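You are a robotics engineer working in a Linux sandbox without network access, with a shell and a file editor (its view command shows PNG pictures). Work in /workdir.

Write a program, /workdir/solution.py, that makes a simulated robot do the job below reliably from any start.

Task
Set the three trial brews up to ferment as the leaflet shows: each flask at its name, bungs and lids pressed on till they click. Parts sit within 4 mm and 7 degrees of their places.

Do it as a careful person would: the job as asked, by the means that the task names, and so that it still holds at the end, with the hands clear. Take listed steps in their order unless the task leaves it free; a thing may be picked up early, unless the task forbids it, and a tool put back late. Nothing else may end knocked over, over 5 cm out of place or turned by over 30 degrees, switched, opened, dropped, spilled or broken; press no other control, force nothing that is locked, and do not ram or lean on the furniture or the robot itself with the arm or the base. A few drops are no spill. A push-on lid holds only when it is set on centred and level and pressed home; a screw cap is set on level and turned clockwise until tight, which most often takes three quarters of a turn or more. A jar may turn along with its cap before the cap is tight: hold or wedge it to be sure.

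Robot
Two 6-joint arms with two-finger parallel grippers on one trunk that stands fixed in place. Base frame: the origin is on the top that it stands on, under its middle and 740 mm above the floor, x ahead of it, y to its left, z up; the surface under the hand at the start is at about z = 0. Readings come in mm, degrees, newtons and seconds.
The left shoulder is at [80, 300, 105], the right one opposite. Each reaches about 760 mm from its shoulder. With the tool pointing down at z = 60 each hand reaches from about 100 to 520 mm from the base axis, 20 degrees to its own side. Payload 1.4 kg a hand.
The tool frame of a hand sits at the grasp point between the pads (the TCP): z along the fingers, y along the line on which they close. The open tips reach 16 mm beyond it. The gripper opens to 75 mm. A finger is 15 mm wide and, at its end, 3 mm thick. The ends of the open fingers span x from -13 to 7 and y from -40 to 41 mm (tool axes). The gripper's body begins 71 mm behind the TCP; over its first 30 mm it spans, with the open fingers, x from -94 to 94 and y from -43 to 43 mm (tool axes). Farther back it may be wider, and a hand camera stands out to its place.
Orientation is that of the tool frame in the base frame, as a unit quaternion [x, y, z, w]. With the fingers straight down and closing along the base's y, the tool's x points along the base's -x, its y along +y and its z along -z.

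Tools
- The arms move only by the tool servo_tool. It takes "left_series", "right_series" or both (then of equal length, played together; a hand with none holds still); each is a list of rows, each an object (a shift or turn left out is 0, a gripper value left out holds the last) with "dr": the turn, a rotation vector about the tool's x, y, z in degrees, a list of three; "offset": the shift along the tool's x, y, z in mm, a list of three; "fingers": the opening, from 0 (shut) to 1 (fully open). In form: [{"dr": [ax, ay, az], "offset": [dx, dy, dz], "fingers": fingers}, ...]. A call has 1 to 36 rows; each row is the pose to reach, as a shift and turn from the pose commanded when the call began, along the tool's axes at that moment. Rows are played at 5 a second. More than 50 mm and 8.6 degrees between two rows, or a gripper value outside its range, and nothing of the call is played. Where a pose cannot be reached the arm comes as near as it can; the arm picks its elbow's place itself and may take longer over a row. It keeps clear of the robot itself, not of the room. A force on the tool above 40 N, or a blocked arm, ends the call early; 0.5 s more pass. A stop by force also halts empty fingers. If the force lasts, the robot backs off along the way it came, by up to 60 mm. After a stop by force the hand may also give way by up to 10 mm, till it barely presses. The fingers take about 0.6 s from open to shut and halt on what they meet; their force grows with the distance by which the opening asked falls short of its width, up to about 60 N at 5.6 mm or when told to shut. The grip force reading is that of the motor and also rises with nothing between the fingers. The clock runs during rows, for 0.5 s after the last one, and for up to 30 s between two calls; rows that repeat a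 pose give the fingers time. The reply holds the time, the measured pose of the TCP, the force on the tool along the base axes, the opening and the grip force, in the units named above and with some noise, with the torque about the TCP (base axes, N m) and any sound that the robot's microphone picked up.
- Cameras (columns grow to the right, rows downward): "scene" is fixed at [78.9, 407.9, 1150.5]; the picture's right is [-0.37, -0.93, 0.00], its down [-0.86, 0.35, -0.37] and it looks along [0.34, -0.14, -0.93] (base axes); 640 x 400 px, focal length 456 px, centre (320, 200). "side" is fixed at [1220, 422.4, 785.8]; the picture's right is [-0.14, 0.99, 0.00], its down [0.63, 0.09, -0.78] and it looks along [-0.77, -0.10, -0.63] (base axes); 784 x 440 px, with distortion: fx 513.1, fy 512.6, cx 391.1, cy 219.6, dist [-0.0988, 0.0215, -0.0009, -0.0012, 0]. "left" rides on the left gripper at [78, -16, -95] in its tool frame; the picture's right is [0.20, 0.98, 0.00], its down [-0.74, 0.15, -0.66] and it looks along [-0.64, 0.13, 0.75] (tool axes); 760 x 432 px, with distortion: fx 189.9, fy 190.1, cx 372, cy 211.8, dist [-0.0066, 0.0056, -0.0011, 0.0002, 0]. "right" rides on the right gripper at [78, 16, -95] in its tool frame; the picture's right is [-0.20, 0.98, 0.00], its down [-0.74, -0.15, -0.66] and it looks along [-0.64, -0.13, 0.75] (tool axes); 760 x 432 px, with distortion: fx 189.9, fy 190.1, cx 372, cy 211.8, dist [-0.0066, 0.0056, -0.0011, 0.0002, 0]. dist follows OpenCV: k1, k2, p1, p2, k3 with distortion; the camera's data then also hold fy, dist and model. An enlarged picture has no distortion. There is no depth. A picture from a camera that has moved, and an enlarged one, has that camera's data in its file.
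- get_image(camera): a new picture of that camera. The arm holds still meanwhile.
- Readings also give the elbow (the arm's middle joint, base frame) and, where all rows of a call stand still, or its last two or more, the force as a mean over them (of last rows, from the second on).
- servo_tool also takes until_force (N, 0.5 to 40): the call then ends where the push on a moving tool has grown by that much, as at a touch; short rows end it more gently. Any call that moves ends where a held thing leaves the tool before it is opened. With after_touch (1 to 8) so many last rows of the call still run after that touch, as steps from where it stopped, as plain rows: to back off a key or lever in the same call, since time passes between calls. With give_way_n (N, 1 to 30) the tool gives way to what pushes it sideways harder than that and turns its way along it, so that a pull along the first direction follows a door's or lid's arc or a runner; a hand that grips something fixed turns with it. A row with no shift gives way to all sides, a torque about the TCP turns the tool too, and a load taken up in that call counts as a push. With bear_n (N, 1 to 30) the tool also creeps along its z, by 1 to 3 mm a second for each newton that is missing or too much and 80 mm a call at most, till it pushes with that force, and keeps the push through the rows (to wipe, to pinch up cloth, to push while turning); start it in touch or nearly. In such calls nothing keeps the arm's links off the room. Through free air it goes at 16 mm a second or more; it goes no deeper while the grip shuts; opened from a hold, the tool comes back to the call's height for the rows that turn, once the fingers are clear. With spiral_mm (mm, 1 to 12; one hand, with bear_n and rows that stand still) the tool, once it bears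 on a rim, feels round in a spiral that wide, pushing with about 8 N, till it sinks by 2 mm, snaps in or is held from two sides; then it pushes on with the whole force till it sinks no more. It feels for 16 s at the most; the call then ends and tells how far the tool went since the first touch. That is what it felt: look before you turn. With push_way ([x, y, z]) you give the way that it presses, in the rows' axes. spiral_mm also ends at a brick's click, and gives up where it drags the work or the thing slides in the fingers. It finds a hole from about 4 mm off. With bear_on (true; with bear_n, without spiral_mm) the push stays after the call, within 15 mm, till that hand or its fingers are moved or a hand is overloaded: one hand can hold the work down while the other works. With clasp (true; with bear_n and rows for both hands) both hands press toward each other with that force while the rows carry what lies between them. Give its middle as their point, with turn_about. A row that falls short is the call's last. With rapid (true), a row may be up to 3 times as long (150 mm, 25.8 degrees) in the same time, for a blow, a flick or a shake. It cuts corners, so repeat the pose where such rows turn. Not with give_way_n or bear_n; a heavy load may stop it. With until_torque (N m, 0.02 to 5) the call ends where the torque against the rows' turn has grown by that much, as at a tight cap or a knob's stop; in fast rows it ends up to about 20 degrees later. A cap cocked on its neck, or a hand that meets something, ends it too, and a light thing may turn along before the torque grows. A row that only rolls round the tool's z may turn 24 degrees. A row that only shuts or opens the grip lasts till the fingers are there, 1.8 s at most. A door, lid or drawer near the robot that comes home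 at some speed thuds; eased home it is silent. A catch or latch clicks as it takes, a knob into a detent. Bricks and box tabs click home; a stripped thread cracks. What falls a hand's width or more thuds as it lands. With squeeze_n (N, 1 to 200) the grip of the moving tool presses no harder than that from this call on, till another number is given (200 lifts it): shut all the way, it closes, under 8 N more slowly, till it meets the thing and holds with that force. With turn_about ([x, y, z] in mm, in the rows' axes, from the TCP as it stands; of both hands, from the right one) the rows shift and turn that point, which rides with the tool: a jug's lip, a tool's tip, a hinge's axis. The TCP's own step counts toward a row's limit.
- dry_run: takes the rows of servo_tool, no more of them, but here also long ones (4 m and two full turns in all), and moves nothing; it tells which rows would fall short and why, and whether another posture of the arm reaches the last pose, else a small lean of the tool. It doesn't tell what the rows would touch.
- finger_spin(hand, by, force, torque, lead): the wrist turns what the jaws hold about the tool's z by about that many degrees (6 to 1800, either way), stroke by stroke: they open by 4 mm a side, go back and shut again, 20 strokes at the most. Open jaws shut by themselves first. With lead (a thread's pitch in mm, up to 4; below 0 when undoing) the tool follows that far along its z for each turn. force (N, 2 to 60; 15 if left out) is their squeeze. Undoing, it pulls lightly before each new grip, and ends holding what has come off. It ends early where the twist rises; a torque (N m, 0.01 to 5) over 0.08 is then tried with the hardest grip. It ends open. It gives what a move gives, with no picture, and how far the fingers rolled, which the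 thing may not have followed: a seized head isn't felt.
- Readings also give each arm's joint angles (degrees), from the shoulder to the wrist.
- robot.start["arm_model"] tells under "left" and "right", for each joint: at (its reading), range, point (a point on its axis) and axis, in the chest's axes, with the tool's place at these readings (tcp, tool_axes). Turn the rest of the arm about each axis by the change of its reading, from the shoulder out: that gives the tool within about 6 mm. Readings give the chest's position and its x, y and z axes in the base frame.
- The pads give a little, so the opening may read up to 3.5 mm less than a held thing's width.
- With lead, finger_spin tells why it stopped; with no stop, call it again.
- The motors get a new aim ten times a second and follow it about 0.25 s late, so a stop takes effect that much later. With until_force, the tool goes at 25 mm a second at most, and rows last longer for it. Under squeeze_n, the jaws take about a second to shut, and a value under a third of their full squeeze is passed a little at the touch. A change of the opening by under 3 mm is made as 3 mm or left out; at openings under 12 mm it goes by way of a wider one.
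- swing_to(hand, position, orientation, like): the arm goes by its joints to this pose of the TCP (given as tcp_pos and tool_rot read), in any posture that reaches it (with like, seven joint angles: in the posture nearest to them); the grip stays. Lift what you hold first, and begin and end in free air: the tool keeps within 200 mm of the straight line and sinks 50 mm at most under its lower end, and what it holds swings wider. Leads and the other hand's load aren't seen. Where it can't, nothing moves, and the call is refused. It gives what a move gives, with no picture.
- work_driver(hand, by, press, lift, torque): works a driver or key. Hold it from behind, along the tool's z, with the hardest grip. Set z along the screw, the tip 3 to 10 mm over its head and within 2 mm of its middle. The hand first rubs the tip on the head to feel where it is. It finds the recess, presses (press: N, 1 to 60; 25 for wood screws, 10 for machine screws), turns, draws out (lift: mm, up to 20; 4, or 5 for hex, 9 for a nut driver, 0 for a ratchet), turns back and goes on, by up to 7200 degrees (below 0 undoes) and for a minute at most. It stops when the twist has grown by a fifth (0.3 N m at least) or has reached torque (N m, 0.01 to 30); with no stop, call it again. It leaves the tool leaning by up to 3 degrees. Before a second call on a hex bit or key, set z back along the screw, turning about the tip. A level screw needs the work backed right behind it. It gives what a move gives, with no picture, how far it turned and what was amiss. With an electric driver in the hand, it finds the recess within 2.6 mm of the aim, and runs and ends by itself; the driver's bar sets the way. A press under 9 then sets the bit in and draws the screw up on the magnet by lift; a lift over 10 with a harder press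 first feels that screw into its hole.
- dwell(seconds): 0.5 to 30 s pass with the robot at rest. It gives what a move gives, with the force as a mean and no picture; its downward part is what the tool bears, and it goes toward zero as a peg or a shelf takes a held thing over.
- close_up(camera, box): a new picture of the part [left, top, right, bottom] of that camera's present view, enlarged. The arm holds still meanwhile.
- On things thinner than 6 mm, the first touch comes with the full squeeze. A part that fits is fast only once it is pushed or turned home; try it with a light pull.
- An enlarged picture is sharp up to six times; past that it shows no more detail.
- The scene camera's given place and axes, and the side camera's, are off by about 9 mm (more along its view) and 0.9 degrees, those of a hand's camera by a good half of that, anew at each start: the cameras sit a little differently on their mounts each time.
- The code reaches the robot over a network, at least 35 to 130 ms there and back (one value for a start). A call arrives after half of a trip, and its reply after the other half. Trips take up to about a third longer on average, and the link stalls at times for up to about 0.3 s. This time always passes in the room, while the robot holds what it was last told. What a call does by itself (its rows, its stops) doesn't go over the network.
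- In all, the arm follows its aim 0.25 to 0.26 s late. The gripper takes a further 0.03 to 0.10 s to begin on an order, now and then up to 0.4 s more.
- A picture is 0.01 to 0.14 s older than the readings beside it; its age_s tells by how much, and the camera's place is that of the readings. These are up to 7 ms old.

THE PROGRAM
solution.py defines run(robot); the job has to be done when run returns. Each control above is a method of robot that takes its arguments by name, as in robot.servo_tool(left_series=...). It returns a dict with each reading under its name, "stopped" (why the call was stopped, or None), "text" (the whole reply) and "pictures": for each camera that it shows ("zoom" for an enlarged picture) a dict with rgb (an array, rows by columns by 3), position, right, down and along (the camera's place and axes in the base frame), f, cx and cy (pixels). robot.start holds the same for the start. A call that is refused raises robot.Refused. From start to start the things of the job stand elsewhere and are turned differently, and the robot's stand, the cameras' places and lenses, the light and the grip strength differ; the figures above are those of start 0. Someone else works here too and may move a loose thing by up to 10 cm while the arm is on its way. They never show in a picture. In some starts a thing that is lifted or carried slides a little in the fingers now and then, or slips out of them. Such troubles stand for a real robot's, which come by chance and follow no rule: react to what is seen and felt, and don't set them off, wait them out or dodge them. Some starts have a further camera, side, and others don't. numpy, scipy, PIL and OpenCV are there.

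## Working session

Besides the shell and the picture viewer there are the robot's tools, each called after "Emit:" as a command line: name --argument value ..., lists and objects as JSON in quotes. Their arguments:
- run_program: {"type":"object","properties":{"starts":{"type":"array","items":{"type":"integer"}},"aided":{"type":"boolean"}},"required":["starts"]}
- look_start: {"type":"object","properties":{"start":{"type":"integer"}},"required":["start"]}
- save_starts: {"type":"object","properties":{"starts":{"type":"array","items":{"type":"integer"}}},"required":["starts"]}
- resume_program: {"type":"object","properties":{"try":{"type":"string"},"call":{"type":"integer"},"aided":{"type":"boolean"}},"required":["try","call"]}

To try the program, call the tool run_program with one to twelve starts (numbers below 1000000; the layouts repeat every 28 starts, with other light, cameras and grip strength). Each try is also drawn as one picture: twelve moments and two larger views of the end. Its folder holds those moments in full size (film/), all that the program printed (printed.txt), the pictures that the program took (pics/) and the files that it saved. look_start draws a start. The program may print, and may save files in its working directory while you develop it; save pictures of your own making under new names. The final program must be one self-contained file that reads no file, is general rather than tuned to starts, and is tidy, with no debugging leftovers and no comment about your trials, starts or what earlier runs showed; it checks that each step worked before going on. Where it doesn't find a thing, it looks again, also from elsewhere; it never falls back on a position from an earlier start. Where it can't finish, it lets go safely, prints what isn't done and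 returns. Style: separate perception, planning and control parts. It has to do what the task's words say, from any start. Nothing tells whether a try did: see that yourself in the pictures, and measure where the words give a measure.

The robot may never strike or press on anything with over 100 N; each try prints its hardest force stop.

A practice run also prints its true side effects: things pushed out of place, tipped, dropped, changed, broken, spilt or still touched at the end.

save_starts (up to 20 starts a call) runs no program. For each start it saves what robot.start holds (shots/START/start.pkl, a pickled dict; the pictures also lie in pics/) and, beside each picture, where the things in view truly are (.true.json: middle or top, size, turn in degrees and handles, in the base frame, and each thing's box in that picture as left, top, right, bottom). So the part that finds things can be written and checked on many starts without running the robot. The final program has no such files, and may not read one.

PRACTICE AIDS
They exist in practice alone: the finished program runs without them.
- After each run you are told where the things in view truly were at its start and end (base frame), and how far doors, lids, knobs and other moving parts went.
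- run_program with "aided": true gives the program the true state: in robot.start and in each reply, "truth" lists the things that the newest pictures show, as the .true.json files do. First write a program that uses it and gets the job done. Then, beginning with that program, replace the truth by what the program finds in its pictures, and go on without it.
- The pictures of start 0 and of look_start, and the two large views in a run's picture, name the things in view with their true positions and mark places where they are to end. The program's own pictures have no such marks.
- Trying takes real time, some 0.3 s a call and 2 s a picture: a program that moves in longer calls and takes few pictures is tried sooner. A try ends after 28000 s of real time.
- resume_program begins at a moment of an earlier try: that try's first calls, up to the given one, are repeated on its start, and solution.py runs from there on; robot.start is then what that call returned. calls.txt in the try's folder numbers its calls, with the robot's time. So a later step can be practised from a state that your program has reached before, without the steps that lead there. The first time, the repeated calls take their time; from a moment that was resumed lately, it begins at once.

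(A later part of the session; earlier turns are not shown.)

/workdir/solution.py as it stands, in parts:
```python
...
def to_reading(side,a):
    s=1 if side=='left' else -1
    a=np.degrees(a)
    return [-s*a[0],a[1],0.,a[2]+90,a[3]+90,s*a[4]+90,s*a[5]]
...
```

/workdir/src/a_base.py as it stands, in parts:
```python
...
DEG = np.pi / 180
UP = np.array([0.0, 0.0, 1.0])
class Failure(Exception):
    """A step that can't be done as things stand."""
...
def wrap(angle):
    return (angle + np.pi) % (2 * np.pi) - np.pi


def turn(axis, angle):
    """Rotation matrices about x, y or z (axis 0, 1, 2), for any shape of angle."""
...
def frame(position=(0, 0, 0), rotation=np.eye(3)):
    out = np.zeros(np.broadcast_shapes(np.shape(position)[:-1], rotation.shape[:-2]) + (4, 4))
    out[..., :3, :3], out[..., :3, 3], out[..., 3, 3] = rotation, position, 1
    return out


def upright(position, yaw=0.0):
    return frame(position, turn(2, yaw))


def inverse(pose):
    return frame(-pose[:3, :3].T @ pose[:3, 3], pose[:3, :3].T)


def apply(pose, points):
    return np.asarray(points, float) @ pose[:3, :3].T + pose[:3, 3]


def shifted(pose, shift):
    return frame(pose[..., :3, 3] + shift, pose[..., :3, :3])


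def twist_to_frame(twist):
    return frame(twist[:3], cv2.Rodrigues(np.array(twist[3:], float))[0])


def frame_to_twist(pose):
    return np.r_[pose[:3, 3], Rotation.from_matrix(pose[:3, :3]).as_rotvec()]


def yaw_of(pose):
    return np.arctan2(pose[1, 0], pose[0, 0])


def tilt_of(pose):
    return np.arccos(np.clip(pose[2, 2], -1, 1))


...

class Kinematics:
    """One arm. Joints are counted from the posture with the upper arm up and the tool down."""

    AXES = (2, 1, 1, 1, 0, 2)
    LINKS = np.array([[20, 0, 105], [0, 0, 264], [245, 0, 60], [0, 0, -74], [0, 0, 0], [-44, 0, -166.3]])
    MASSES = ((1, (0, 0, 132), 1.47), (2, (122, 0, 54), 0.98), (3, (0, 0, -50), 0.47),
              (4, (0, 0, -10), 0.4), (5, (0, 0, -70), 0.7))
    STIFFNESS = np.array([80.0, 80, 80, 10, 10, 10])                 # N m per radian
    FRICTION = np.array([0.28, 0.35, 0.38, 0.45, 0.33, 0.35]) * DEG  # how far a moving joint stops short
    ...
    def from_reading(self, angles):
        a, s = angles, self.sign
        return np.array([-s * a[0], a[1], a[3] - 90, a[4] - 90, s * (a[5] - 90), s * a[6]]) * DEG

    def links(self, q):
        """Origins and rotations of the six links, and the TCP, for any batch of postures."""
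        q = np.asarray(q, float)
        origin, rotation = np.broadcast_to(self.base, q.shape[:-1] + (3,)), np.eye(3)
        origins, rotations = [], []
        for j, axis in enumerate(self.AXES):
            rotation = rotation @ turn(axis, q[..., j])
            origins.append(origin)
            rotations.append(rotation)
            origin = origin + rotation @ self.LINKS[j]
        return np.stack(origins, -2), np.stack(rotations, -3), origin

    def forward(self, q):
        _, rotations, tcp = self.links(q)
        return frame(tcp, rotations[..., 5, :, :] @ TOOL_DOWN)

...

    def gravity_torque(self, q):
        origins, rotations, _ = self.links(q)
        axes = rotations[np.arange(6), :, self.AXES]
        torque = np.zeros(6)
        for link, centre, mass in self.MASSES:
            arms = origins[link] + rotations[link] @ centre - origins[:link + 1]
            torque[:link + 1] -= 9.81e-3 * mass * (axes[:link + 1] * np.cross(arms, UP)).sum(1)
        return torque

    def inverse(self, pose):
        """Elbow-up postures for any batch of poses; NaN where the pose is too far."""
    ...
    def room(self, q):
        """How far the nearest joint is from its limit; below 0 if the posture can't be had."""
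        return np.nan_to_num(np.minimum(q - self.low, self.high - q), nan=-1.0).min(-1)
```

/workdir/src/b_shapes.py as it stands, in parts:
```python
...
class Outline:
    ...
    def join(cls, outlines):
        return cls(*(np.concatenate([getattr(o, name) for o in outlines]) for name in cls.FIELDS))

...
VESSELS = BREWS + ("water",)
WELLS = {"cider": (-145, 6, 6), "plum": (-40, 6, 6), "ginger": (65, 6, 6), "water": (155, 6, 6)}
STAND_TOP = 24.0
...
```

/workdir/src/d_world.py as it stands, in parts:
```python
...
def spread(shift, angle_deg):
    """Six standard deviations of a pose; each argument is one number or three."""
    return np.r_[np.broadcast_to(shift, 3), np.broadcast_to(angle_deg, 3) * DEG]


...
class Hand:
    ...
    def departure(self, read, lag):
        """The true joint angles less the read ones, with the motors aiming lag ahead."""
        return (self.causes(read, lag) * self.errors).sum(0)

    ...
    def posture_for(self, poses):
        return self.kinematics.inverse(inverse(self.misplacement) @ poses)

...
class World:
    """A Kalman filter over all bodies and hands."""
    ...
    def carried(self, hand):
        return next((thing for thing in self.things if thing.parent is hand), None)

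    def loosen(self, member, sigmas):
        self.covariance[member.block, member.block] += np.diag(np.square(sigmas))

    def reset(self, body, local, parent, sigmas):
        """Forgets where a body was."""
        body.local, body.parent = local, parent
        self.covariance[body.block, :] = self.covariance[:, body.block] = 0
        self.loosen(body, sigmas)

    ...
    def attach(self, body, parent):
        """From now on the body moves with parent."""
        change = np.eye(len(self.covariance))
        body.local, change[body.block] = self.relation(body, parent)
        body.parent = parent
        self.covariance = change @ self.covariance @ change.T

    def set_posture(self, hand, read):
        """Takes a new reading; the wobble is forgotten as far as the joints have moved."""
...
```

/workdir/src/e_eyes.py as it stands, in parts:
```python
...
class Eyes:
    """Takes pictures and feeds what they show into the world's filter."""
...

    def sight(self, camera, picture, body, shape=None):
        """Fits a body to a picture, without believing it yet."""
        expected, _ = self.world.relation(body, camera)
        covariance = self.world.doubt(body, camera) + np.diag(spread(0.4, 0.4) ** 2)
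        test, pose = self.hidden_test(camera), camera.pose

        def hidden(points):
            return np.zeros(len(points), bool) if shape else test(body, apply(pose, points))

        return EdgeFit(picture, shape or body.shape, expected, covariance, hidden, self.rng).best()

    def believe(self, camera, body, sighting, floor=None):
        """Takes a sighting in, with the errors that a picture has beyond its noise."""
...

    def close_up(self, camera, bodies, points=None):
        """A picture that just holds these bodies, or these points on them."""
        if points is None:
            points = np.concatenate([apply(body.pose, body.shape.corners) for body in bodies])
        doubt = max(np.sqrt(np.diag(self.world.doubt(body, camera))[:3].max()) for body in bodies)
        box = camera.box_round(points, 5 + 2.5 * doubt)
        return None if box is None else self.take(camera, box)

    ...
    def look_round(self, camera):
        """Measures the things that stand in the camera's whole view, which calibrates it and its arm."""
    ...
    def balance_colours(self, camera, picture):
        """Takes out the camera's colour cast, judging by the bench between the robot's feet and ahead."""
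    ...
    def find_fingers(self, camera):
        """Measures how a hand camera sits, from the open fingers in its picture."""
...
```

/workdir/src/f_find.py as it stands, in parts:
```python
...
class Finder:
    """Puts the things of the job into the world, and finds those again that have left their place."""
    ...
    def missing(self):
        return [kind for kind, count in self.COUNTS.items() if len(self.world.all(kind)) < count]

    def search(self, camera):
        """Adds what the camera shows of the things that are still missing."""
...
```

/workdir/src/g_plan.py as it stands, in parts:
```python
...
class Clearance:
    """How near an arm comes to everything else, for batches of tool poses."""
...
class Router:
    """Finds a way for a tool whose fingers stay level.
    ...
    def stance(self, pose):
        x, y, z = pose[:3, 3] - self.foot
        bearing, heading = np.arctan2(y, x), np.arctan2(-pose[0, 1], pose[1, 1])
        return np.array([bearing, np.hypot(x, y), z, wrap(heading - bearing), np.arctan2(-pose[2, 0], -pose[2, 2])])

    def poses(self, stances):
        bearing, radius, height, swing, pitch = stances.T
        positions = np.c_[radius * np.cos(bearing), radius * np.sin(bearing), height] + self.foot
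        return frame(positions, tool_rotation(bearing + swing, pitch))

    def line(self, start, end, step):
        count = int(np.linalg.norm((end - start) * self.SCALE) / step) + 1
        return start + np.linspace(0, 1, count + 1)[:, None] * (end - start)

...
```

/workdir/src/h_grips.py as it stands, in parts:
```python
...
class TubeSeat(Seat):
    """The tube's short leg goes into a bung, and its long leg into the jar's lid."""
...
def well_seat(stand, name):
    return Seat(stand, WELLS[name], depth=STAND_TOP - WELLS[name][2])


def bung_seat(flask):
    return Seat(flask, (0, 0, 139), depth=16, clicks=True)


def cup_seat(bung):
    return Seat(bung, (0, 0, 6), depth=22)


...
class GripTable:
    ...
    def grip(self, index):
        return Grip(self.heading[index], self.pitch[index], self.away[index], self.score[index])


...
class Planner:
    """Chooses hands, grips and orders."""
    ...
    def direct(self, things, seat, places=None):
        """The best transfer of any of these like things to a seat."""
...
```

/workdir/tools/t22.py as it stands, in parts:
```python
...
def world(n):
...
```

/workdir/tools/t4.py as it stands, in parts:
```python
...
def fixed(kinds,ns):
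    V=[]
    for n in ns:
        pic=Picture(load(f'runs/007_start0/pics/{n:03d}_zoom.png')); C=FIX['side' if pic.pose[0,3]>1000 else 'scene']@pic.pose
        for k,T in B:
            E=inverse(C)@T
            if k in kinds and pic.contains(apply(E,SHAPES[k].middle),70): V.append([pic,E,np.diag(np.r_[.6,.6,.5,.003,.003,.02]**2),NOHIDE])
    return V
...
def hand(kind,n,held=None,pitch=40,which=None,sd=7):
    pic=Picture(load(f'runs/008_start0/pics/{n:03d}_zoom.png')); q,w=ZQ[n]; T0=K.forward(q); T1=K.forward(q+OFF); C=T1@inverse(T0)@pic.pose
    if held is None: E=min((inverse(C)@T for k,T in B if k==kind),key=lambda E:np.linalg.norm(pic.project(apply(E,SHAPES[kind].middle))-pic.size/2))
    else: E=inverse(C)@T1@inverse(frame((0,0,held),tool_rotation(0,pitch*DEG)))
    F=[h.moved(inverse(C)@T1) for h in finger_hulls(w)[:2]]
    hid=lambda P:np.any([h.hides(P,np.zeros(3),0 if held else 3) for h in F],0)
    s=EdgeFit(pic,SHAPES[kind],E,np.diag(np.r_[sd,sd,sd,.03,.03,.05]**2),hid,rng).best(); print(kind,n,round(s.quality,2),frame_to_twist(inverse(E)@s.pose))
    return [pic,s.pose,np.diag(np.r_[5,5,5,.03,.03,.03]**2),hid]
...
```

```bash
cd /workdir && cat > src/i_control.py <<'EOF'
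# ======================================================================================
# CONTROL: moving a soft arm exactly
# ======================================================================================

class Stopped(Failure):
    """The robot ended a move early."""


class Arm:
    """Drives one arm. Goals are true poses; the commands lead them by what friction and load take away."""

    ROW_SHIFT, ROW_TURN, ROWS = 50.0, 8.6 * DEG, 36
    READING_WEIGHTS = 1 / np.array([0.1, 0.1, 0.1, 0.001, 0.001, 0.001]) ** 2

    def __init__(self, robot, world, side):
        self.robot, self.world, self.side = robot, world, side
        self.hand = world.hands[side]
        self.kinematics = self.hand.kinematics
        self.push = np.zeros(3)          # the force that the tool is to exert
        self.bias = np.zeros(6)          # what the last approaches fell short by
        self.clicked = False
        self._read(robot.start)
        self.hand.command = self.hand.read

    def _read(self, reply):
        """The joint angles are coarse; the tool's pose sharpens them."""
        posture = self.kinematics.from_reading(reply[self.side + "_joint angles"])
        tool, jacobian = self.kinematics.forward(posture), self.kinematics.jacobian(posture)
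        turned = Rotation.from_quat(reply[self.side + "_tool_rot"]) * Rotation.from_matrix(tool[:3, :3].T)
        miss = np.r_[reply[self.side + "_tcp_pos"] - tool[:3, 3], turned.as_rotvec()]
        weighted = jacobian.T * self.READING_WEIGHTS
        step = np.linalg.solve(weighted @ jacobian + np.eye(6) / (0.04 * DEG) ** 2, weighted @ miss)
        self.world.set_posture(self.hand, posture + step)
        self.hand.opening = reply[self.side + "_width"]
        self.clicked |= "click" in reply.get("text", "")

    def synchronise(self):
        """Makes the robot's commanded pose, from which rows are counted, a known one."""
        posture = self._commands([self.hand.posture], [np.zeros(6)])[0]
        tool = self.kinematics.forward(posture)
        self._read(self.robot.swing_to(hand=self.side, position=tool[:3, 3].tolist(),
                                       orientation=Rotation.from_matrix(tool[:3, :3]).as_quat().tolist(),
                                       like=self.kinematics.to_reading(posture)))
        self.hand.command = posture

    def _commands(self, postures, ways):
        """What to command to have true postures, with the joints moving the given ways (-1 to 1)."""
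        commands = []
        for posture, way in zip(postures, ways):
            lag = way * self.kinematics.FRICTION + self.kinematics.lag_for(posture, self.push) + self.bias
            commands.append(posture - self.hand.departure(posture - self.hand.errors[0], lag) + lag)
        return np.clip(commands, self.kinematics.low + 0.3 * DEG, self.kinematics.high - 0.3 * DEG)

    def _row_lengths(self, postures):
        """The steps between postures, as shares of the longest row."""
        tools = self.kinematics.forward(postures)
        shifts = np.linalg.norm(np.diff(tools[:, :3, 3], axis=0), axis=1)
        turns = Rotation.from_matrix(tools[:-1, :3, :3].transpose(0, 2, 1) @ tools[1:, :3, :3]).magnitude()
        return np.maximum(shifts / self.ROW_SHIFT, turns / self.ROW_TURN)

    def _play(self, commands, fingers=None, **options):
        path = np.vstack([self.hand.command, commands])
        path = np.concatenate([np.linspace(a, b, int(length / 0.9) + 2)[1:]
                               for (a, b), length in zip(itertools.pairwise(path), self._row_lengths(path))])
        for batch in np.array_split(path, 1 + (len(path) - 1) // self.ROWS):
            twists = [frame_to_twist(inverse(self.kinematics.forward(self.hand.command)) @ tool)
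                      for tool in self.kinematics.forward(batch)]
            rows = [{"offset": twist[:3].tolist(), "dr": np.degrees(twist[3:]).tolist()} for twist in twists]
            if fingers is not None:
                rows = [{**row, "fingers": fingers} for row in rows]
            reply = self.robot.servo_tool(**{self.side + "_series": rows}, **options)
            self.hand.command = batch[-1]
            self._read(reply)
            if reply["stopped"]:
                self.push, self.bias = np.zeros(3), np.zeros(6)
                self.synchronise()
                raise Stopped(reply["stopped"])

    def _postures(self, poses):
        postures = self.hand.posture_for(poses)
        if np.any(self.hand.room(postures) < -2 * DEG):
            raise Failure("the arm can't reach there")
        return postures

    def follow_postures(self, postures, pace):
        """Goes from where the arm is through true postures, easing in and out. pace: share of the longest row."""
        postures = np.vstack([self.hand.posture, postures])
        along = np.r_[0, np.cumsum(self._row_lengths(postures) + 1e-9)]
        count = int(along[-1] / pace) + 5
        steps = np.minimum(np.minimum(np.arange(count) + 1, count - 0.5 - np.arange(count)), 4)
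        marks = np.cumsum(steps) * along[-1] / steps.sum()
        rows, before = (np.array([np.interp(at, along, joint) for joint in postures.T]).T for at in (marks, marks - 0.2))
        self._play(self._commands(rows, np.tanh((rows - before) / (0.15 * DEG))))

    def follow(self, poses, pace):
        self.bias = np.zeros(6)
        self.follow_postures(self._postures(poses), pace)

    def glide(self, goal, pace=0.15):
        """Goes straight to a pose."""
        start = self.hand.pose
        twist = frame_to_twist(inverse(start) @ goal)
        shares = np.linspace(0, 1, int(np.linalg.norm(twist[:3]) / 8) + 2)[1:]
        self.follow_postures(self._postures(np.array([start @ twist_to_frame(s * twist) for s in shares])), pace)

    def come_in(self, goal, start):
        """Backs off and brings every joint up to its goal from one side, so that friction acts as foreseen."""
        end, begin = self._postures(np.array([goal, start]))
        way = np.where(np.abs(end - begin) > 0.2 * DEG, np.sign(end - begin), 1)
        run = way * np.maximum(np.abs(end - begin), 0.7 * DEG)
        postures = end - run * np.array([1, 1, 0.75, 0.5, 0.3, 0.15, 0.05, 0])[:, None]
        self._play(self._commands(postures, [np.sign(postures[0] - self.hand.posture)] * 2 + [way] * 6))
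        self.bias += 0.6 * np.clip(end - self.hand.posture, -1.5 * DEG, 1.5 * DEG)

    def bear(self, push, goal=None, rows=3):
        """Changes the force that the tool exerts, while it stays where it is or at a goal."""
        posture = self.hand.posture if goal is None else self._postures(goal)
        self.push = np.array(push, float)
        command = self._commands([posture], [np.zeros(6)])[0]
        self._play(np.vstack([np.linspace(self.hand.command, command, rows + 1)[1:], command]))

    def open(self, width):
        if abs(width - self.hand.opening) > 3:
            self._play([self.hand.command] * 3, fingers=float(np.clip(width / OPEN, 0, 1)))

    def shut(self, squeeze):
        self._play([self.hand.command] * 4, fingers=0.0, squeeze_n=squeeze)


EOF
cat > src/j_handle.py <<'EOF'
# ======================================================================================
# CONTROL: taking, placing and pressing, guided by the cameras
# ======================================================================================

class Lost(Failure):
    """A thing isn't where it was thought to be."""

    def __init__(self, thing):
        super().__init__(f"the {thing.kind} isn't where it was")
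        self.thing = thing


class Handler:
    """Handles things with one arm."""

    NUDGED = spread((3, 3, 0.1), (0.1, 0.1, 1))
    SLID = spread(3, 5)

    def __init__(self, arm, eyes):
        self.arm, self.eyes, self.world, self.hand = arm, eyes, arm.world, arm.hand
        self.camera = eyes.cameras[arm.side]

    # ---------------------------------------------------------------- through the air

    def travel(self, goal):
        held = self.world.carried(self.hand)
        load = None if held is None else apply(held.local, held.shape.skin)
        liquid = held is not None and held.kind in VESSELS
        router = Router(Clearance(self.world, self.hand, self.hand.opening, load=load), self.eyes.rng,
                        0 if liquid else 25 * DEG)
        corners = router.way(self.hand.pose, goal)
        stances = np.concatenate([router.line(a, b, 8)[1:] for a, b in itertools.pairwise(corners)])
        self.arm.follow(router.poses(stances), 0.45 if liquid else 0.7)

    def look_at(self, bodies, slacks, camera=None):
        """Measures bodies that may have shifted by slacks; gives those that were seen."""
        camera = camera or self.camera
        picture = self.eyes.close_up(camera, bodies)
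        return [body for body, slack in zip(bodies, slacks)
                if picture is not None and self.eyes.track(camera, picture, body, slack)]

    # ---------------------------------------------------------------- taking

    def take(self, thing, grip):
        hold = HOLDS[thing.kind]

        def goal():
            pose = thing.pose
            heading = grip.heading - yaw_of(pose)
            return pose @ hold.tool(heading, grip.pitch)

        self.arm.open(hold.opening)
        self.travel(shifted(goal(), grip.away))
        self.eyes.look_round(self.camera)
        if not self.look_at([thing], [self.NUDGED]):
            raise Lost(thing)
        self.arm.glide(shifted(goal(), 0.35 * grip.away))
        for _ in range(4):
            self.arm.come_in(goal(), shifted(goal(), 0.25 * grip.away))
            if not self.look_at([thing], [self.NUDGED]):
                self.arm.glide(shifted(self.hand.pose, grip.away))
                raise Lost(thing)
            if np.linalg.norm(goal()[:3, 3] - self.hand.pose[:3, 3]) < 2:
                break
        self.arm.shut(hold.squeeze)
        if not hold.width - 5 < self.hand.opening < hold.width + 3:
            self.arm.open(hold.opening)
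            self.arm.glide(shifted(self.hand.pose, grip.away))
            raise Lost(thing)
        rise = Planner.rise(thing)
        self.world.attach(thing, self.hand)
        self.world.loosen(thing, spread((1.5, 1.5, 0.7), (1, 1, 3)))
        self.arm.bias = np.zeros(6)
        if hold.weight:
            self.arm.bear(hold.weight * UP)
        self.arm.glide(shifted(self.hand.pose, rise * UP))
        self.look_at([thing], [self.SLID])

    # ---------------------------------------------------------------- placing

    def over(self, thing, seat, grip, height):
        """The tool's pose that has the held thing at some height over its seat."""
        place, tool = seat.pose @ frame(height * UP), inverse(thing.local)
        turned = 0 if thing.kind == "tube" else grip.heading - heading_of(place @ tool)
        return place @ upright((0, 0, 0), turned) @ tool

    @staticmethod
    def offset(thing, seat):
        """Where the thing's tip is, counted from where it is to be."""
        return apply(inverse(seat.pose) @ thing.pose, seat.tip) - seat.tip

    def align(self, thing, seat, grip):
        bodies, slacks = [thing, *seat.bases], [self.SLID] + [self.NUDGED] * len(seat.bases)
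        self.eyes.look_round(self.camera)
        self.look_at(bodies, slacks, self.eyes.fixed[0])
        self.look_at(bodies, slacks)
        for _ in range(5):
            self.arm.come_in(self.over(thing, seat, grip, seat.hover - 6), self.over(thing, seat, grip, seat.hover + 4))
            self.look_at(bodies, slacks)
            if np.linalg.norm(self.offset(thing, seat)[:2]) < 1:
                return

    def lower(self, thing, seat, grip):
        top = seat.hover - 6
        for height in np.linspace(top, seat.drop, int((top - seat.drop) / 12) + 2)[1:]:
            self.arm.glide(self.over(thing, seat, grip, height), 0.08)
        self.arm.bear((0, 0, 0 if seat.drop else -2), rows=4)

    def put(self, thing, seat, grip):
        hold = HOLDS[thing.kind]
        self.travel(self.over(thing, seat, grip, seat.hover + 4))
        self.align(thing, seat, grip)
        self.lower(thing, seat, grip)
        self.arm.bear((0, 0, 0))
        self.arm.open(hold.opening)
        self.world.attach(thing, seat.base)
        self.world.reset(thing, shifted(thing.local, -seat.drop * UP), seat.base, spread(2, 2))
        self.arm.bias = np.zeros(6)
        self.arm.glide(shifted(self.hand.pose, grip.away))
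        self.look_at([thing, *seat.bases], [self.SLID] + [self.NUDGED] * len(seat.bases))


EOF
cat > src/k_task.py <<'EOF'
# ======================================================================================
# TASK
# ======================================================================================

AIRLOCKED = ("cider", "plum")
STEPS = ([(name, name) for name in VESSELS[::-1]] + [("bung", name) for name in BREWS[::-1]]
         + [(kind, name) for kind in ("cup", "float", "lid") for name in AIRLOCKED[::-1]] + [("tube", "ginger")])
LOOKOUT = np.array([0, -5, -25, -9, 0, 0]) * DEG


class Job:
    def __init__(self, robot):
        self.world = World()
        self.arms = {side: Arm(robot, self.world, side) for side in self.world.hands}
        self.eyes = Eyes(robot, self.world)
        self.finder, self.planner = Finder(self.eyes), Planner(self.world)
        self.handlers = {arm.hand: Handler(arm, self.eyes) for arm in self.arms.values()}
        self.placed = {}

    def survey(self):
        for camera in self.eyes.fixed:
            self.eyes.balance_colours(camera, self.eyes.take(camera))
        for arm in self.arms.values():
            arm.synchronise()
            arm.glide(shifted(arm.hand.pose, (165 - arm.hand.pose[2, 3]) * UP), 0.3)
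            arm.follow_postures(np.linspace(arm.hand.posture, LOOKOUT + arm.hand.posture * np.eye(6)[0], 20), 0.6)
            camera = self.eyes.cameras[arm.side]
            self.eyes.balance_colours(camera, self.eyes.take(camera))
            self.eyes.find_fingers(camera)
        left = self.arms["left"]
        for bearing in (75, -35, 30):
            left.follow_postures(np.linspace(left.hand.posture, LOOKOUT + bearing * DEG * np.eye(6)[0], 40), 0.7)
            self.finder.search(self.eyes.fixed[0])
            self.eyes.look_round(self.eyes.cameras["left"])
        if self.finder.missing():
            raise Failure("not found: " + ", ".join(self.finder.missing()))

    def seat(self, kind, name):
        if kind in VESSELS:
            return well_seat(self.world.one("stand"), name)
        if kind == "bung":
            return bung_seat(self.placed[name, name])
        if kind == "cup":
            return cup_seat(self.placed["bung", name])
        if kind == "tube":
            return TubeSeat(self.placed["bung", name], self.placed["water", "water"])
        return (float_seat if kind == "float" else lid_seat)(self.placed["cup", name])

    def step(self, kind, name):
        seat = self.seat(kind, name)
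        things = [thing for thing in self.world.all(kind) if thing not in self.placed.values()]
        transfer = self.planner.direct(things, seat)
        handler = self.handlers[transfer.hand]
        handler.take(transfer.thing, transfer.take)
        handler.put(transfer.thing, seat, transfer.leave)
        self.placed[kind, name] = transfer.thing

    def work(self):
        if not self.world.things:
            self.survey()
        for step in STEPS:
            if step not in self.placed:
                self.step(*step)


def run(robot):
    Job(robot).work()
EOF
python3 - <<'EOF'
p='/workdir/src/a_base.py'; s=open(p).read()
s=s.replace('''    def links(self, q):''','''    def to_reading(self, q):
        q, s = np.degrees(q).tolist(), self.sign
        return [-s * q[0], q[1], 0.0, q[2] + 90, q[3] + 90, s * q[4] + 90, s * q[5]]

    def links(self, q):''')
s=s.replace('''    def gravity_torque(self, q):''','''    def lag_for(self, q, force):
        """How far the motors must aim ahead for the TCP to exert a force."""
        return 1e-3 * self.jacobian(q)[:3].T @ force / self.STIFFNESS

    def gravity_torque(self, q):''')
s=s.replace('''class Kinematics:''','''def heading_of(tool):
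    return np.arctan2(-tool[0, 1], tool[1, 1])


class Kinematics:''')
open(p,'w').write(s)
p='/workdir/src/g_plan.py'; s=open(p).read()
s=s.replace("np.arctan2(y, x), np.arctan2(-pose[0, 1], pose[1, 1])","np.arctan2(y, x), heading_of(pose)")
open(p,'w').write(s)
p='/workdir/src/e_eyes.py'; s=open(p).read()
s=s.replace('''    def sight(self, camera, picture, body, shape=None):''','''    def sight(self, camera, picture, body, shape=None, slack=spread(0.4, 0.4)):''').replace("np.diag(spread(0.4, 0.4) ** 2)\n        test","np.diag(slack ** 2)\n        test")
s=s.replace('''    def close_up(self, camera, bodies''','''    def track(self, camera, picture, body, slack):
        """Measures a body that may have shifted by about slack since it was last seen."""
        near, far = self.sight(camera, picture, body), self.sight(camera, picture, body, slack=slack)
        known = near.quality if near else 0
        if known > self.GOOD and (far is None or far.quality < known + 0.08) and self.believe(camera, body, near):
            return True
        if far is None or far.quality < self.GOOD:
            return False
        self.world.loosen(body, slack)
        return self.believe(camera, body, far)

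    def close_up(self, camera, bodies''')
open(p,'w').write(s)
EOF
cat > tools/debug.py <<'EOF'


# ---- development only ----
import pickle, time, traceback, os
np.set_printoptions(precision=1, suppress=True, linewidth=200)
_LOG = open('log.txt', 'w'); _T0 = time.time(); _DEPTH = [0]
def log(*a): print(' ' * _DEPTH[0] + ' '.join(str(x) for x in a), file=_LOG, flush=True)
class Spy:
    def __init__(s, robot): s.r = robot; s.start = robot.start; s.Refused = robot.Refused; s.n = 0; s.t = 0; s.truth = robot.start.get('truth'); s.last = robot.start; s.wait = 0
    def __getattr__(s, name):
        def call(**kw):
            s.n += 1; t = time.time(); r = getattr(s.r, name)(**kw); s.wait += time.time() - t
            if 'time_s' in r: s.t = r['time_s']; s.last = r
            if r.get('truth'): s.truth = r['truth']
            odd = [l for l in r.get('text', '').split('\n') if any(w in l.lower() for w in ('sound', 'click', 'thud', 'short', 'stopped', 'left the'))]
            if odd: log('!!', s.n, odd)
            return r
        return call
def _name(x):
    if isinstance(x, Body): return x.kind
    if isinstance(x, (list, tuple)) and x and isinstance(x[0], Body): return '+'.join(b.kind for b in x)
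    if isinstance(x, (str, int, float, bool)): return str(x)
    if isinstance(x, Grip): return f'h{np.degrees(wrap(x.heading)):.0f}/p{np.degrees(x.pitch):.0f}/s{x.score:.2f}'
    return ''
def trace(cls, name, after=None):
    if not hasattr(cls, name): return
    f = getattr(cls, name)
    def g(self, *a, **k):
        if after is None: log(f'[{SPY.n} t{SPY.t:.0f}]', name, *[_name(x) for x in a]); _DEPTH[0] += 1
        try: r = f(self, *a, **k)
        except Failure as e: log('FAIL', name, e); raise
        finally:
            if after is None: _DEPTH[0] -= 1
        if after: after(self, r, *a, **k)
        return r
    setattr(cls, name, g)
def _miss(name):
    def f(self, r, goal, *a, **k):
        h = self.hand; log(f'[{SPY.n}]', name, 'miss', h.pose[:3, 3] - goal[:3, 3], 'dq', np.round(100 * np.degrees(h.posture - h.posture_for(goal))).astype(int), 'z', round(h.pose[2, 3], 1))
    return f
trace(Arm, 'glide', _miss('glide')); trace(Arm, 'come_in', _miss('come_in'))
trace(Arm, 'bear', lambda s, r, push, *a, **k: log(f'[{SPY.n}] bear', np.array(push), s.hand.pose[:3, 3], 'F', SPY.last[s.side + '_force']))
trace(Arm, 'shut', lambda s, r, *a: log(f'[{SPY.n}] shut', s.hand.opening, SPY.last[s.side + '_finger_force']))
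_Q = []
_sight = Eyes.sight
def sight(self, *a, **k):
    s = _sight(self, *a, **k); _Q.append('-' if s is None else f'{s.quality * 100:.0f}'); return s
Eyes.sight = sight
def _tracked(self, ok, camera, picture, body, slack):
    log(f'[{SPY.n}]', camera.kind, body.kind, ok, '/'.join(_Q[-2:]), 'local', body.local[:3, 3], 'tilt', round(np.degrees(tilt_of(body.pose)), 1))
trace(Eyes, 'track', _tracked)
trace(Eyes, 'look_round', lambda s, r, camera: log(f'[{SPY.n}] round', camera.kind, ''.join(b.kind[:2] + ' ' for b in r)))
trace(Eyes, 'find_fingers', lambda s, r, camera: log('fingers', camera.kind, r))
trace(Finder, '_fit', lambda s, r, camera, picture, kind, pose, *a: log(f'[{SPY.n}] fit', kind, pose[:2, 3].round(), None if r is None else (round(float(r.quality), 2), r.count)))
trace(Finder, 'search', lambda s, r, camera: log('missing', s.missing()))
def _lowered(self, r, thing, seat, *a):
    log('offset', self.offset(thing, seat), 'true', [(t['name'][:8], t['centre'], t['foot_top_z']) for t in SPY.truth or [] if np.linalg.norm(np.array(t['centre'][:2]) - thing.pose[:2, 3]) < 45])
trace(Handler, 'align', _lowered); trace(Handler, 'lower', _lowered)
for _n in ('travel', 'take', 'put', 'align', 'lower', 'press'): trace(Handler, _n)
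for _n in ('survey', 'step'): trace(Job, _n)
trace(Finder, 'find_again')
class _P(pickle.Pickler):
    def persistent_id(s, o):
        if o is SPY: return 'robot'
        for k, v in SHAPES.items():
            if o is v: return 'shape:' + k
        if isinstance(o, type) and globals().get(o.__name__) is o: return 'class:' + o.__name__
        if isinstance(o, np.ndarray) and o.ndim == 3 and o.shape[0] > 100: return 'none'
class _U(pickle.Unpickler):
    def persistent_load(s, p): return SPY if p == 'robot' else None if p == 'none' else SHAPES[p[6:]] if p[:6] == 'shape:' else globals()[p[6:]]
def _save(self, r, *a):
    with open(f'ck_{SPY.n}.pkl', 'wb') as f: _P(f).dump(self)
    log(f'== checkpoint {SPY.n} real {time.time() - _T0:.0f} wait {SPY.wait:.0f}')
    if STOP is not None and len(self.placed) >= STOP: raise SystemExit
trace(Job, 'survey', _save); trace(Job, 'step', _save)
_run = run
def run(robot):
    global SPY
    SPY = Spy(robot)
    try:
        if RESUME:
            SPY.n = int(RESUME.split('_')[-1][:-4]); job = _U(open(RESUME, 'rb')).load()
            (EXTRA or Job.work)(job)
        else: _run(SPY)
    except SystemExit: pass
    except Exception: log(traceback.format_exc()); print(traceback.format_exc()[-400:])
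    print(f'calls {SPY.n} sim {SPY.t:.0f} real {time.time() - _T0:.0f} wait {SPY.wait:.0f}')
EOF
cat > tools/build.sh <<'EOF'
#!/bin/bash
# build.sh final | build.sh STOP [RESUME [extra.py]]
cd /workdir
cat src/[a-y]_*.py > solution.py
if [ "$1" != final ]; then
  printf '\nSTOP=%s; RESUME="%s"; EXTRA=None\n' "${1:-None}" "$2" >> solution.py
  cat tools/debug.py $3 >> solution.py
fi
python3 -m py_compile solution.py
EOF
chmod +x tools/build.sh; tools/build.sh 1
```

```text
(no output)
```

Emit:
run_program --starts '[0]' --aided true

```text
start 0: the program ran to its end; ended at 1 s after 3 calls; force stops 0; side effects: none; picture: runs/011_start0/film.png
truly, at the start (base frame, mm): flask stand middle [441.0, 209.0, 12.0], turned -139.0 degrees; cider flask middle [576.0, 471.0, 78.0], turned -145.0 degrees; plum wine flask middle [725.0, 341.0, 78.0], turned -140.0 degrees; ginger beer flask middle [659.0, 579.0, 78.0], turned -106.0 degrees; catch jar middle [628.0, 212.0, 58.0], turned -134.0 degrees; airlock cup middle [347.0, -98.0, 52.0], turned -99.0 degrees; airlock float middle [253.0, 36.0, 15.0], turned -136.0 degrees; airlock cup middle [335.0, -167.0, 52.0], turned -99.0 degrees; airlock float middle [94.0, 69.0, 15.0], turned -147.0 degrees; blow-off tube middle [370.0, -247.0, 88.0], turned 173.0 degrees; bored bung middle [391.0, -5.0, 14.0], turned -153.0 degrees; bored bung middle [277.0, -21.0, 14.0], turned -101.0 degrees; bored bung middle [168.0, -124.0, 14.0], turned -133.0 degrees; airlock lid middle [141.0, -39.0, 6.0], turned -133.0 degrees; airlock lid middle [128.0, -183.0, 6.0], turned -140.0 degrees; airlock holder middle [335.0, -172.0, 35.0], turned -99.0 degrees
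truly, at the end (base frame, mm): flask stand middle [441.0, 209.0, 12.0], turned -139.0 degrees; cider flask middle [576.0, 471.0, 78.0], turned -145.0 degrees; plum wine flask middle [725.0, 341.0, 78.0], turned -140.0 degrees; ginger beer flask middle [659.0, 579.0, 78.0], turned -106.0 degrees; catch jar middle [628.0, 212.0, 58.0], turned -134.0 degrees; airlock cup middle [347.0, -98.0, 52.0], turned -99.0 degrees; airlock float middle [253.0, 36.0, 15.0], turned -136.0 degrees; airlock cup middle [335.0, -167.0, 52.0], turned -99.0 degrees; airlock float middle [94.0, 69.0, 15.0], turned -147.0 degrees; blow-off tube middle [370.0, -247.0, 88.0], turned 173.0 degrees; bored bung middle [391.0, -5.0, 14.0], turned -153.0 degrees; bored bung middle [277.0, -21.0, 14.0], turned -101.0 degrees; bored bung middle [168.0, -124.0, 14.0], turned -133.0 degrees; airlock lid middle [141.0, -39.0, 6.0], turned -133.0 degrees; airlock lid middle [128.0, -183.0, 6.0], turned -140.0 degrees; airlock holder middle [335.0, -172.0, 35.0], turned -99.0 degrees
^^^^^
  File "solution.py", line 1869, in glide
    self.follow_postures(self._postures(np.array([start @ twist_to_frame(s * twist) for s in shares])), pace)
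                         ~~~~~~~~~~~~~~^^^^^^^^^^^^^^^^^^^^^^^^^^^^^^^^^^^^^^^^^^^^^^^^^^^^^^^^^^^^^^^
  File "solution.py", line 1847, in _postures
    raise Failure("the arm can't reach there")
<run_path>.Failure: the arm can't reach there

calls 3 sim 1 real 3 wait 3
```

```bash
cd /workdir && python3 - <<'EOF'
p='/workdir/src/i_control.py'; s=open(p).read()
s=s.replace('''    def come_in(self, goal, start):''','''    def rise(self, height):
        """Goes straight up to a height, leaning the tool out as far as the wrist needs."""
        start, postures = self.hand.pose, []
        leaned = frame(start[:3, 3], start[:3, :3] @ turn(1, -np.arange(60) * DEG))
        for lift in np.arange(5, height - start[2, 3], 5):
            choices = self.hand.posture_for(shifted(leaned, lift * UP))
            postures += list(choices[self.hand.room(choices) > 3 * DEG][:1])
        if postures:
            self.follow_postures(postures, 0.4)

    def come_in(self, goal, start):''')
open(p,'w').write(s)
p='/workdir/src/k_task.py'; s=open(p).read()
s=s.replace("arm.glide(shifted(arm.hand.pose, (165 - arm.hand.pose[2, 3]) * UP), 0.3)","arm.rise(225)")
open(p,'w').write(s)
EOF
tools/build.sh 1
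```

```text
(no output)
```

Emit:
run_program --starts '[0]' --aided true

```text
start 0: the program ran to its end; ended at 84 s after 72 calls; force stops 0; side effects: none; picture: runs/012_start0/film.png
truly, at the start (base frame, mm): flask stand middle [441.0, 209.0, 12.0], turned -139.0 degrees; cider flask middle [576.0, 471.0, 78.0], turned -145.0 degrees; plum wine flask middle [725.0, 341.0, 78.0], turned -140.0 degrees; ginger beer flask middle [659.0, 579.0, 78.0], turned -106.0 degrees; catch jar middle [628.0, 212.0, 58.0], turned -134.0 degrees; airlock cup middle [347.0, -98.0, 52.0], turned -99.0 degrees; airlock float middle [253.0, 36.0, 15.0], turned -136.0 degrees; airlock cup middle [335.0, -167.0, 52.0], turned -99.0 degrees; airlock float middle [94.0, 69.0, 15.0], turned -147.0 degrees; blow-off tube middle [370.0, -247.0, 88.0], turned 173.0 degrees; bored bung middle [391.0, -5.0, 14.0], turned -153.0 degrees; bored bung middle [277.0, -21.0, 14.0], turned -101.0 degrees; bored bung middle [168.0, -124.0, 14.0], turned -133.0 degrees; airlock lid middle [141.0, -39.0, 6.0], turned -133.0 degrees; airlock lid middle [128.0, -183.0, 6.0], turned -140.0 degrees; airlock holder middle [335.0, -172.0, 35.0], turned -99.0 degrees
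truly, at the end (base frame, mm): flask stand middle [441.0, 209.0, 12.0], turned -139.0 degrees; cider flask middle [576.0, 471.0, 78.0], turned -145.0 degrees; plum wine flask middle [725.0, 341.0, 78.0], turned -140.0 degrees; ginger beer flask middle [659.0, 579.0, 78.0], turned -106.0 degrees; catch jar middle [328.0, 102.0, 66.0], turned -163.0 degrees; airlock cup middle [347.0, -98.0, 52.0], turned -99.0 degrees; airlock float middle [253.0, 36.0, 15.0], turned -136.0 degrees; airlock cup middle [335.0, -167.0, 52.0], turned -99.0 degrees; airlock float middle [94.0, 69.0, 15.0], turned -147.0 degrees; blow-off tube middle [370.0, -247.0, 88.0], turned 173.0 degrees; bored bung middle [391.0, -5.0, 14.0], turned -153.0 degrees; bored bung middle [277.0, -21.0, 14.0], turned -101.0 degrees; bored bung middle [168.0, -124.0, 14.0], turned -133.0 degrees; airlock lid middle [141.0, -39.0, 6.0], turned -133.0 degrees; airlock lid middle [128.0, -183.0, 6.0], turned -140.0 degrees; airlock holder middle [335.0, -172.0, 35.0], turned -99.0 degrees
calls 72 sim 84 real 112 wait 102
```

```bash
cd /workdir && cat $(ls -d runs/* | tail -1)/log.txt | cut -c1-220
```

```text
[0 t0] survey
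 fingers left True
 fingers right True
 [15] fit stand [424. 200.] (0.2, 252)
 [15] fit stand [424. 200.] (0.81, 252)
 [16] fit holder [ 328. -180.] (0.43, 109)
 [16] fit holder [ 328. -180.] (0.57, 109)
 [17] fit bung [ 160. -130.] (0.87, 97)
 [18] fit bung [270. -29.] (0.89, 93)
 [19] fit bung [384. -12.] (0.87, 96)
 [20] fit lid [135. -47.] (0.8, 77)
 [21] fit lid [ 120. -189.] (0.74, 79)
 [22] fit float [85. 65.] (0.86, 67)
 [23] fit float [245.  32.] (0.84, 68)
 [24] fit water [620. 209.] (0.87, 126)
 [25] fit leaflet [739.   0.] (0.71, 75)
 [25] fit leaflet [739.   0.] (0.72, 75)
 [26] fit cider [715. 334.] (0.59, 220)
 [26] fit plum [715. 334.] (0.72, 220)
 [26] fit ginger [715. 334.] (0.59, 220)
 [27] fit cider [569. 464.] (0.73, 204)
 [27] fit plum [569. 464.] (0.63, 204)
 [27] fit ginger [569. 464.] (0.67, 205)
 [28] fit cider [648. 568.] (0.57, 218)
 [28] fit plum [648. 568.] (0.57, 218)
 [28] fit ginger [648. 568.] (0.67, 218)
 [29] fit cup [ 341. -107.] (0.78, 101)
 [30] fit cup [ 330. -176.] (0.8, 105)
 [31] fit tube [ 317. -250.] (0.22, 137)
 [31] fit tube [ 317. -250.] (0.26, 132)
 [31] fit tube [ 317. -250.] (0.8, 140)
 [31] fit tube [ 317. -250.] (0.8, 140)
 [31] fit tube [ 317. -250.] (0.38, 136)
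 [31] fit tube [ 317. -250.] (0.25, 137)
 [31] fit tube [ 317. -250.] (0.35, 130)
 [31] fit tube [ 317. -250.] (0.36, 130)
 [31] fit tube [ 317. -250.] (0.28, 126)
 [31] fit tube [ 317. -250.] (0.24, 137)
 [31] fit tube [ 317. -250.] (0.23, 138)
 [31] fit tube [ 317. -250.] (0.21, 142)
 missing []
 [32] round left 
 missing []
 [35] round left st ho tu pl ci wa cu cu 
 missing []
 [38] round left pl ci gi wa 
== checkpoint 38 real 49 wait 43
[38 t33] step water water
 [38 t33] take water h-13/p35/s0.99
  [38 t33] travel 
  [40] round left pl wa 
  [41] left water True 81/81 local [620.2 204.7  -0.1] tilt 0.1
  [42] glide miss [-0.3  1.6  3.2] dq [ 22 -80  86 -60 -18   1] z 121.7
  [43] come_in miss [-1.4  0.5  2.8] dq [   0 -113  154  -87    5  -20] z 110.7
  [44] left water True 74/74 local [620.3 204.8  -0.1] tilt 0.1
  [45] come_in miss [-0.1  0.2  2.4] dq [  2 -13 -26  24   0  -3] z 110.3
  [46] left water True 73/74 local [620.6 204.9  -0.1] tilt 0.1
  [47] shut 51.3 35.0
  [48] bear [0. 0. 2.] [620.4 203.8 109.8] F [2.7, -0.5, -0.9]
  [49] glide miss [-1.8  0.9 -0.3] dq [   7 -120  231 -104   -3   -2] z 139.4
  [50] left water True 74/74 local [62.5  0.  89.8] tilt 0.2
 [50 t52] put water  h-42/p35/s0.99
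  [50 t52] travel 
  [51 t58] align water  h-42/p35/s0.99
   [52] round left st ho tu pl cu cu bu bu bu fl 
   [53] scene water False -/- local [62.4  0.  89.8] tilt 1.2
   [53] scene stand True 82/82 local [432.3 202.6   0.1] tilt 0.0
   [54] left water True 72/72 local [62.5 -0.  89.8] tilt 1.2
   [54] left stand True 72/71 local [432.3 202.5   0.1] tilt 0.0
   [55] come_in miss [-1.3  1.8 -1. ] dq [ 2  0  0 55 21  8] z 140.5
   [56] left water True 72/72 local [62.4 -0.  89.8] tilt 0.6
   [56] left stand True 73/73 local [432.4 202.5   0.1] tilt 0.0
   [57] come_in miss [-1.2  0.7 -2.2] dq [ 11  -1  37  -2 -32 -13] z 139.3
   [58] left water True 70/70 local [62.5 -0.  89.8] tilt 0.4
   [58] left stand True 72/72 local [432.3 202.5   0.1] tilt 0.0
   [59] come_in miss [0.6 1.9 0.6] dq [ 23 -10  -7  23  17 -13] z 142.1
   [60] left water True 71/71 local [62.5 -0.1 89.8] tilt 0.3
   [60] left stand True 73/73 local [432.4 202.5   0.1] tilt 0.0
   [61] come_in miss [-1.  -1.6  0.1] dq [-39  15 -20  18  12  -1] z 141.5
   [62] left water True 71/71 local [62.5 -0.1 89.8] tilt 0.2
   [62] left stand True 71/71 local [432.4 202.5   0.1] tilt 0.0
   [63] come_in miss [ 0.3 -0.3 -0.1] dq [ 10   4   1 -11 -19   7] z 141.4
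   [64] left water True 72/72 local [62.5 -0.1 89.8] tilt 0.2
   [64] left stand True 73/73 local [432.3 202.5   0.1] tilt 0.0
   offset [-0.5  1.3 25.8] true [('catch ja', [329.0, 103.0, 89.0], [32.0, 147.0])]
  [64 t71] lower water  h-42/p35/s0.99
   [65] glide miss [0.  0.2 0.3] dq [ 1 -3 -3  6  6 10] z 133.1
   [66] glide miss [0.4 0.1 0.9] dq [  9  -7 -10   5 -11 -14] z 125.1
   [67] glide miss [ 0.3 -0.1  1.9] dq [  4  -3 -39  36  -5  -6] z 117.4
   [68] bear [ 0  0 -2] [318.6  95.3 117.4] F [0.0, 0.3, 2.5]
   offset [1.1 1.3 1.9] true [('catch ja', [329.0, 102.0, 66.0], [8.0, 123.0])]
  [69] bear [0 0 0] [318.8  95.7 117.4] F [0.2, 1.1, -1.0]
  [71] glide miss [ 0.9  0.8 -2.2] dq [ 26  58 -14  20 -10 -21] z 145.3
  [72] left water True 78/77 local [154.9   7.2   8.3] tilt 0.1
  [72] left stand True 76/76 local [432.3 202.4   0.1] tilt 0.0
== checkpoint 72 real 112 wait 102
```

```bash
cd /workdir && sed -i 's/WELLS = {"cider": (-145, 6, 6), "plum": (-40, 6, 6), "ginger": (65, 6, 6), "water": (155, 6, 6)}/WELLS = {"cider": (-145, 6, 8), "plum": (-40, 6, 8), "ginger": (65, 6, 8), "water": (155, 6, 8)}/' src/b_shapes.py && python3 - <<'EOF'
p='/workdir/tools/debug.py'; s=open(p).read()
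s=s.replace("_Q = []\n","""_Q = []; _MOVES = []
_play = Arm._play
def play(self, commands, *a, **k):
    before = self.hand.read.copy(); held = self.world.carried(self.hand); prev = self.hand.command.copy()
    r = _play(self, commands, *a, **k)
    _MOVES.append(dict(n=SPY.n, side=self.side, before=before, read=self.hand.read.copy(), cmds=np.vstack([prev, commands]), push=self.push.copy(), held=held and held.kind, bias=self.bias.copy(), by=traceback.extract_stack()[-2].name))
    return r
Arm._play = play
""")
s=s.replace("    print(f'calls {SPY.n}","    pickle.dump(_MOVES, open('moves.pkl', 'wb'))\n    print(f'calls {SPY.n}")
s=s.replace("""def _tracked(self, ok, camera, picture, body, slack):
    log(""","""def _tracked(self, ok, camera, picture, body, slack):
    if body.kind != 'stand' or not ok: log(""")
open(p,'w').write(s)
EOF
tools/build.sh 4 /workdir/runs/012_start0/ck_72.pkl; tail -2 runs/012_start0/calls.txt | cut -c1-150
```

```text
71 84.2 s servo_tool
72 84.2 s close_up
```

Emit:
resume_program --try "runs/012_start0" --call 72 --aided true

```text
start 0: the program ran to its end; ended at 244 s after 106 calls; force stops 0; side effects: none; picture: runs/013_start0/film.png
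truly, at the start (base frame, mm): flask stand middle [441.0, 209.0, 12.0], turned -139.0 degrees; cider flask middle [576.0, 471.0, 78.0], turned -145.0 degrees; plum wine flask middle [725.0, 341.0, 78.0], turned -140.0 degrees; ginger beer flask middle [659.0, 579.0, 78.0], turned -106.0 degrees; catch jar middle [628.0, 212.0, 58.0], turned -134.0 degrees; airlock cup middle [347.0, -98.0, 52.0], turned -99.0 degrees; airlock float middle [253.0, 36.0, 15.0], turned -136.0 degrees; airlock cup middle [335.0, -167.0, 52.0], turned -99.0 degrees; airlock float middle [94.0, 69.0, 15.0], turned -147.0 degrees; blow-off tube middle [370.0, -247.0, 88.0], turned 173.0 degrees; bored bung middle [391.0, -5.0, 14.0], turned -153.0 degrees; bored bung middle [277.0, -21.0, 14.0], turned -101.0 degrees; bored bung middle [168.0, -124.0, 14.0], turned -133.0 degrees; airlock lid middle [141.0, -39.0, 6.0], turned -133.0 degrees; airlock lid middle [128.0, -183.0, 6.0], turned -140.0 degrees; airlock holder middle [335.0, -172.0, 35.0], turned -99.0 degrees
truly, at the end (base frame, mm): flask stand middle [441.0, 209.0, 12.0], turned -139.0 degrees; cider flask middle [555.0, 299.0, 86.0], turned -163.0 degrees; plum wine flask middle [473.0, 231.0, 86.0], turned -168.0 degrees; ginger beer flask middle [395.0, 162.0, 86.0], turned -142.0 degrees; catch jar middle [328.0, 102.0, 66.0], turned -163.0 degrees; airlock cup middle [347.0, -98.0, 52.0], turned -99.0 degrees; airlock float middle [253.0, 36.0, 15.0], turned -136.0 degrees; airlock cup middle [335.0, -167.0, 52.0], turned -99.0 degrees; airlock float middle [94.0, 69.0, 15.0], turned -147.0 degrees; blow-off tube middle [370.0, -247.0, 88.0], turned 173.0 degrees; bored bung middle [391.0, -5.0, 14.0], turned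 -153.0 degrees; bored bung middle [277.0, -21.0, 14.0], turned -101.0 degrees; bored bung middle [168.0, -124.0, 14.0], turned -133.0 degrees; airlock lid middle [141.0, -39.0, 6.0], turned -133.0 degrees; airlock lid middle [128.0, -183.0, 6.0], turned -140.0 degrees; leaflet middle [706.0, 42.0, 133.0], turned -141.0 degrees
calls 178 sim 244 real 252 wait 169
```

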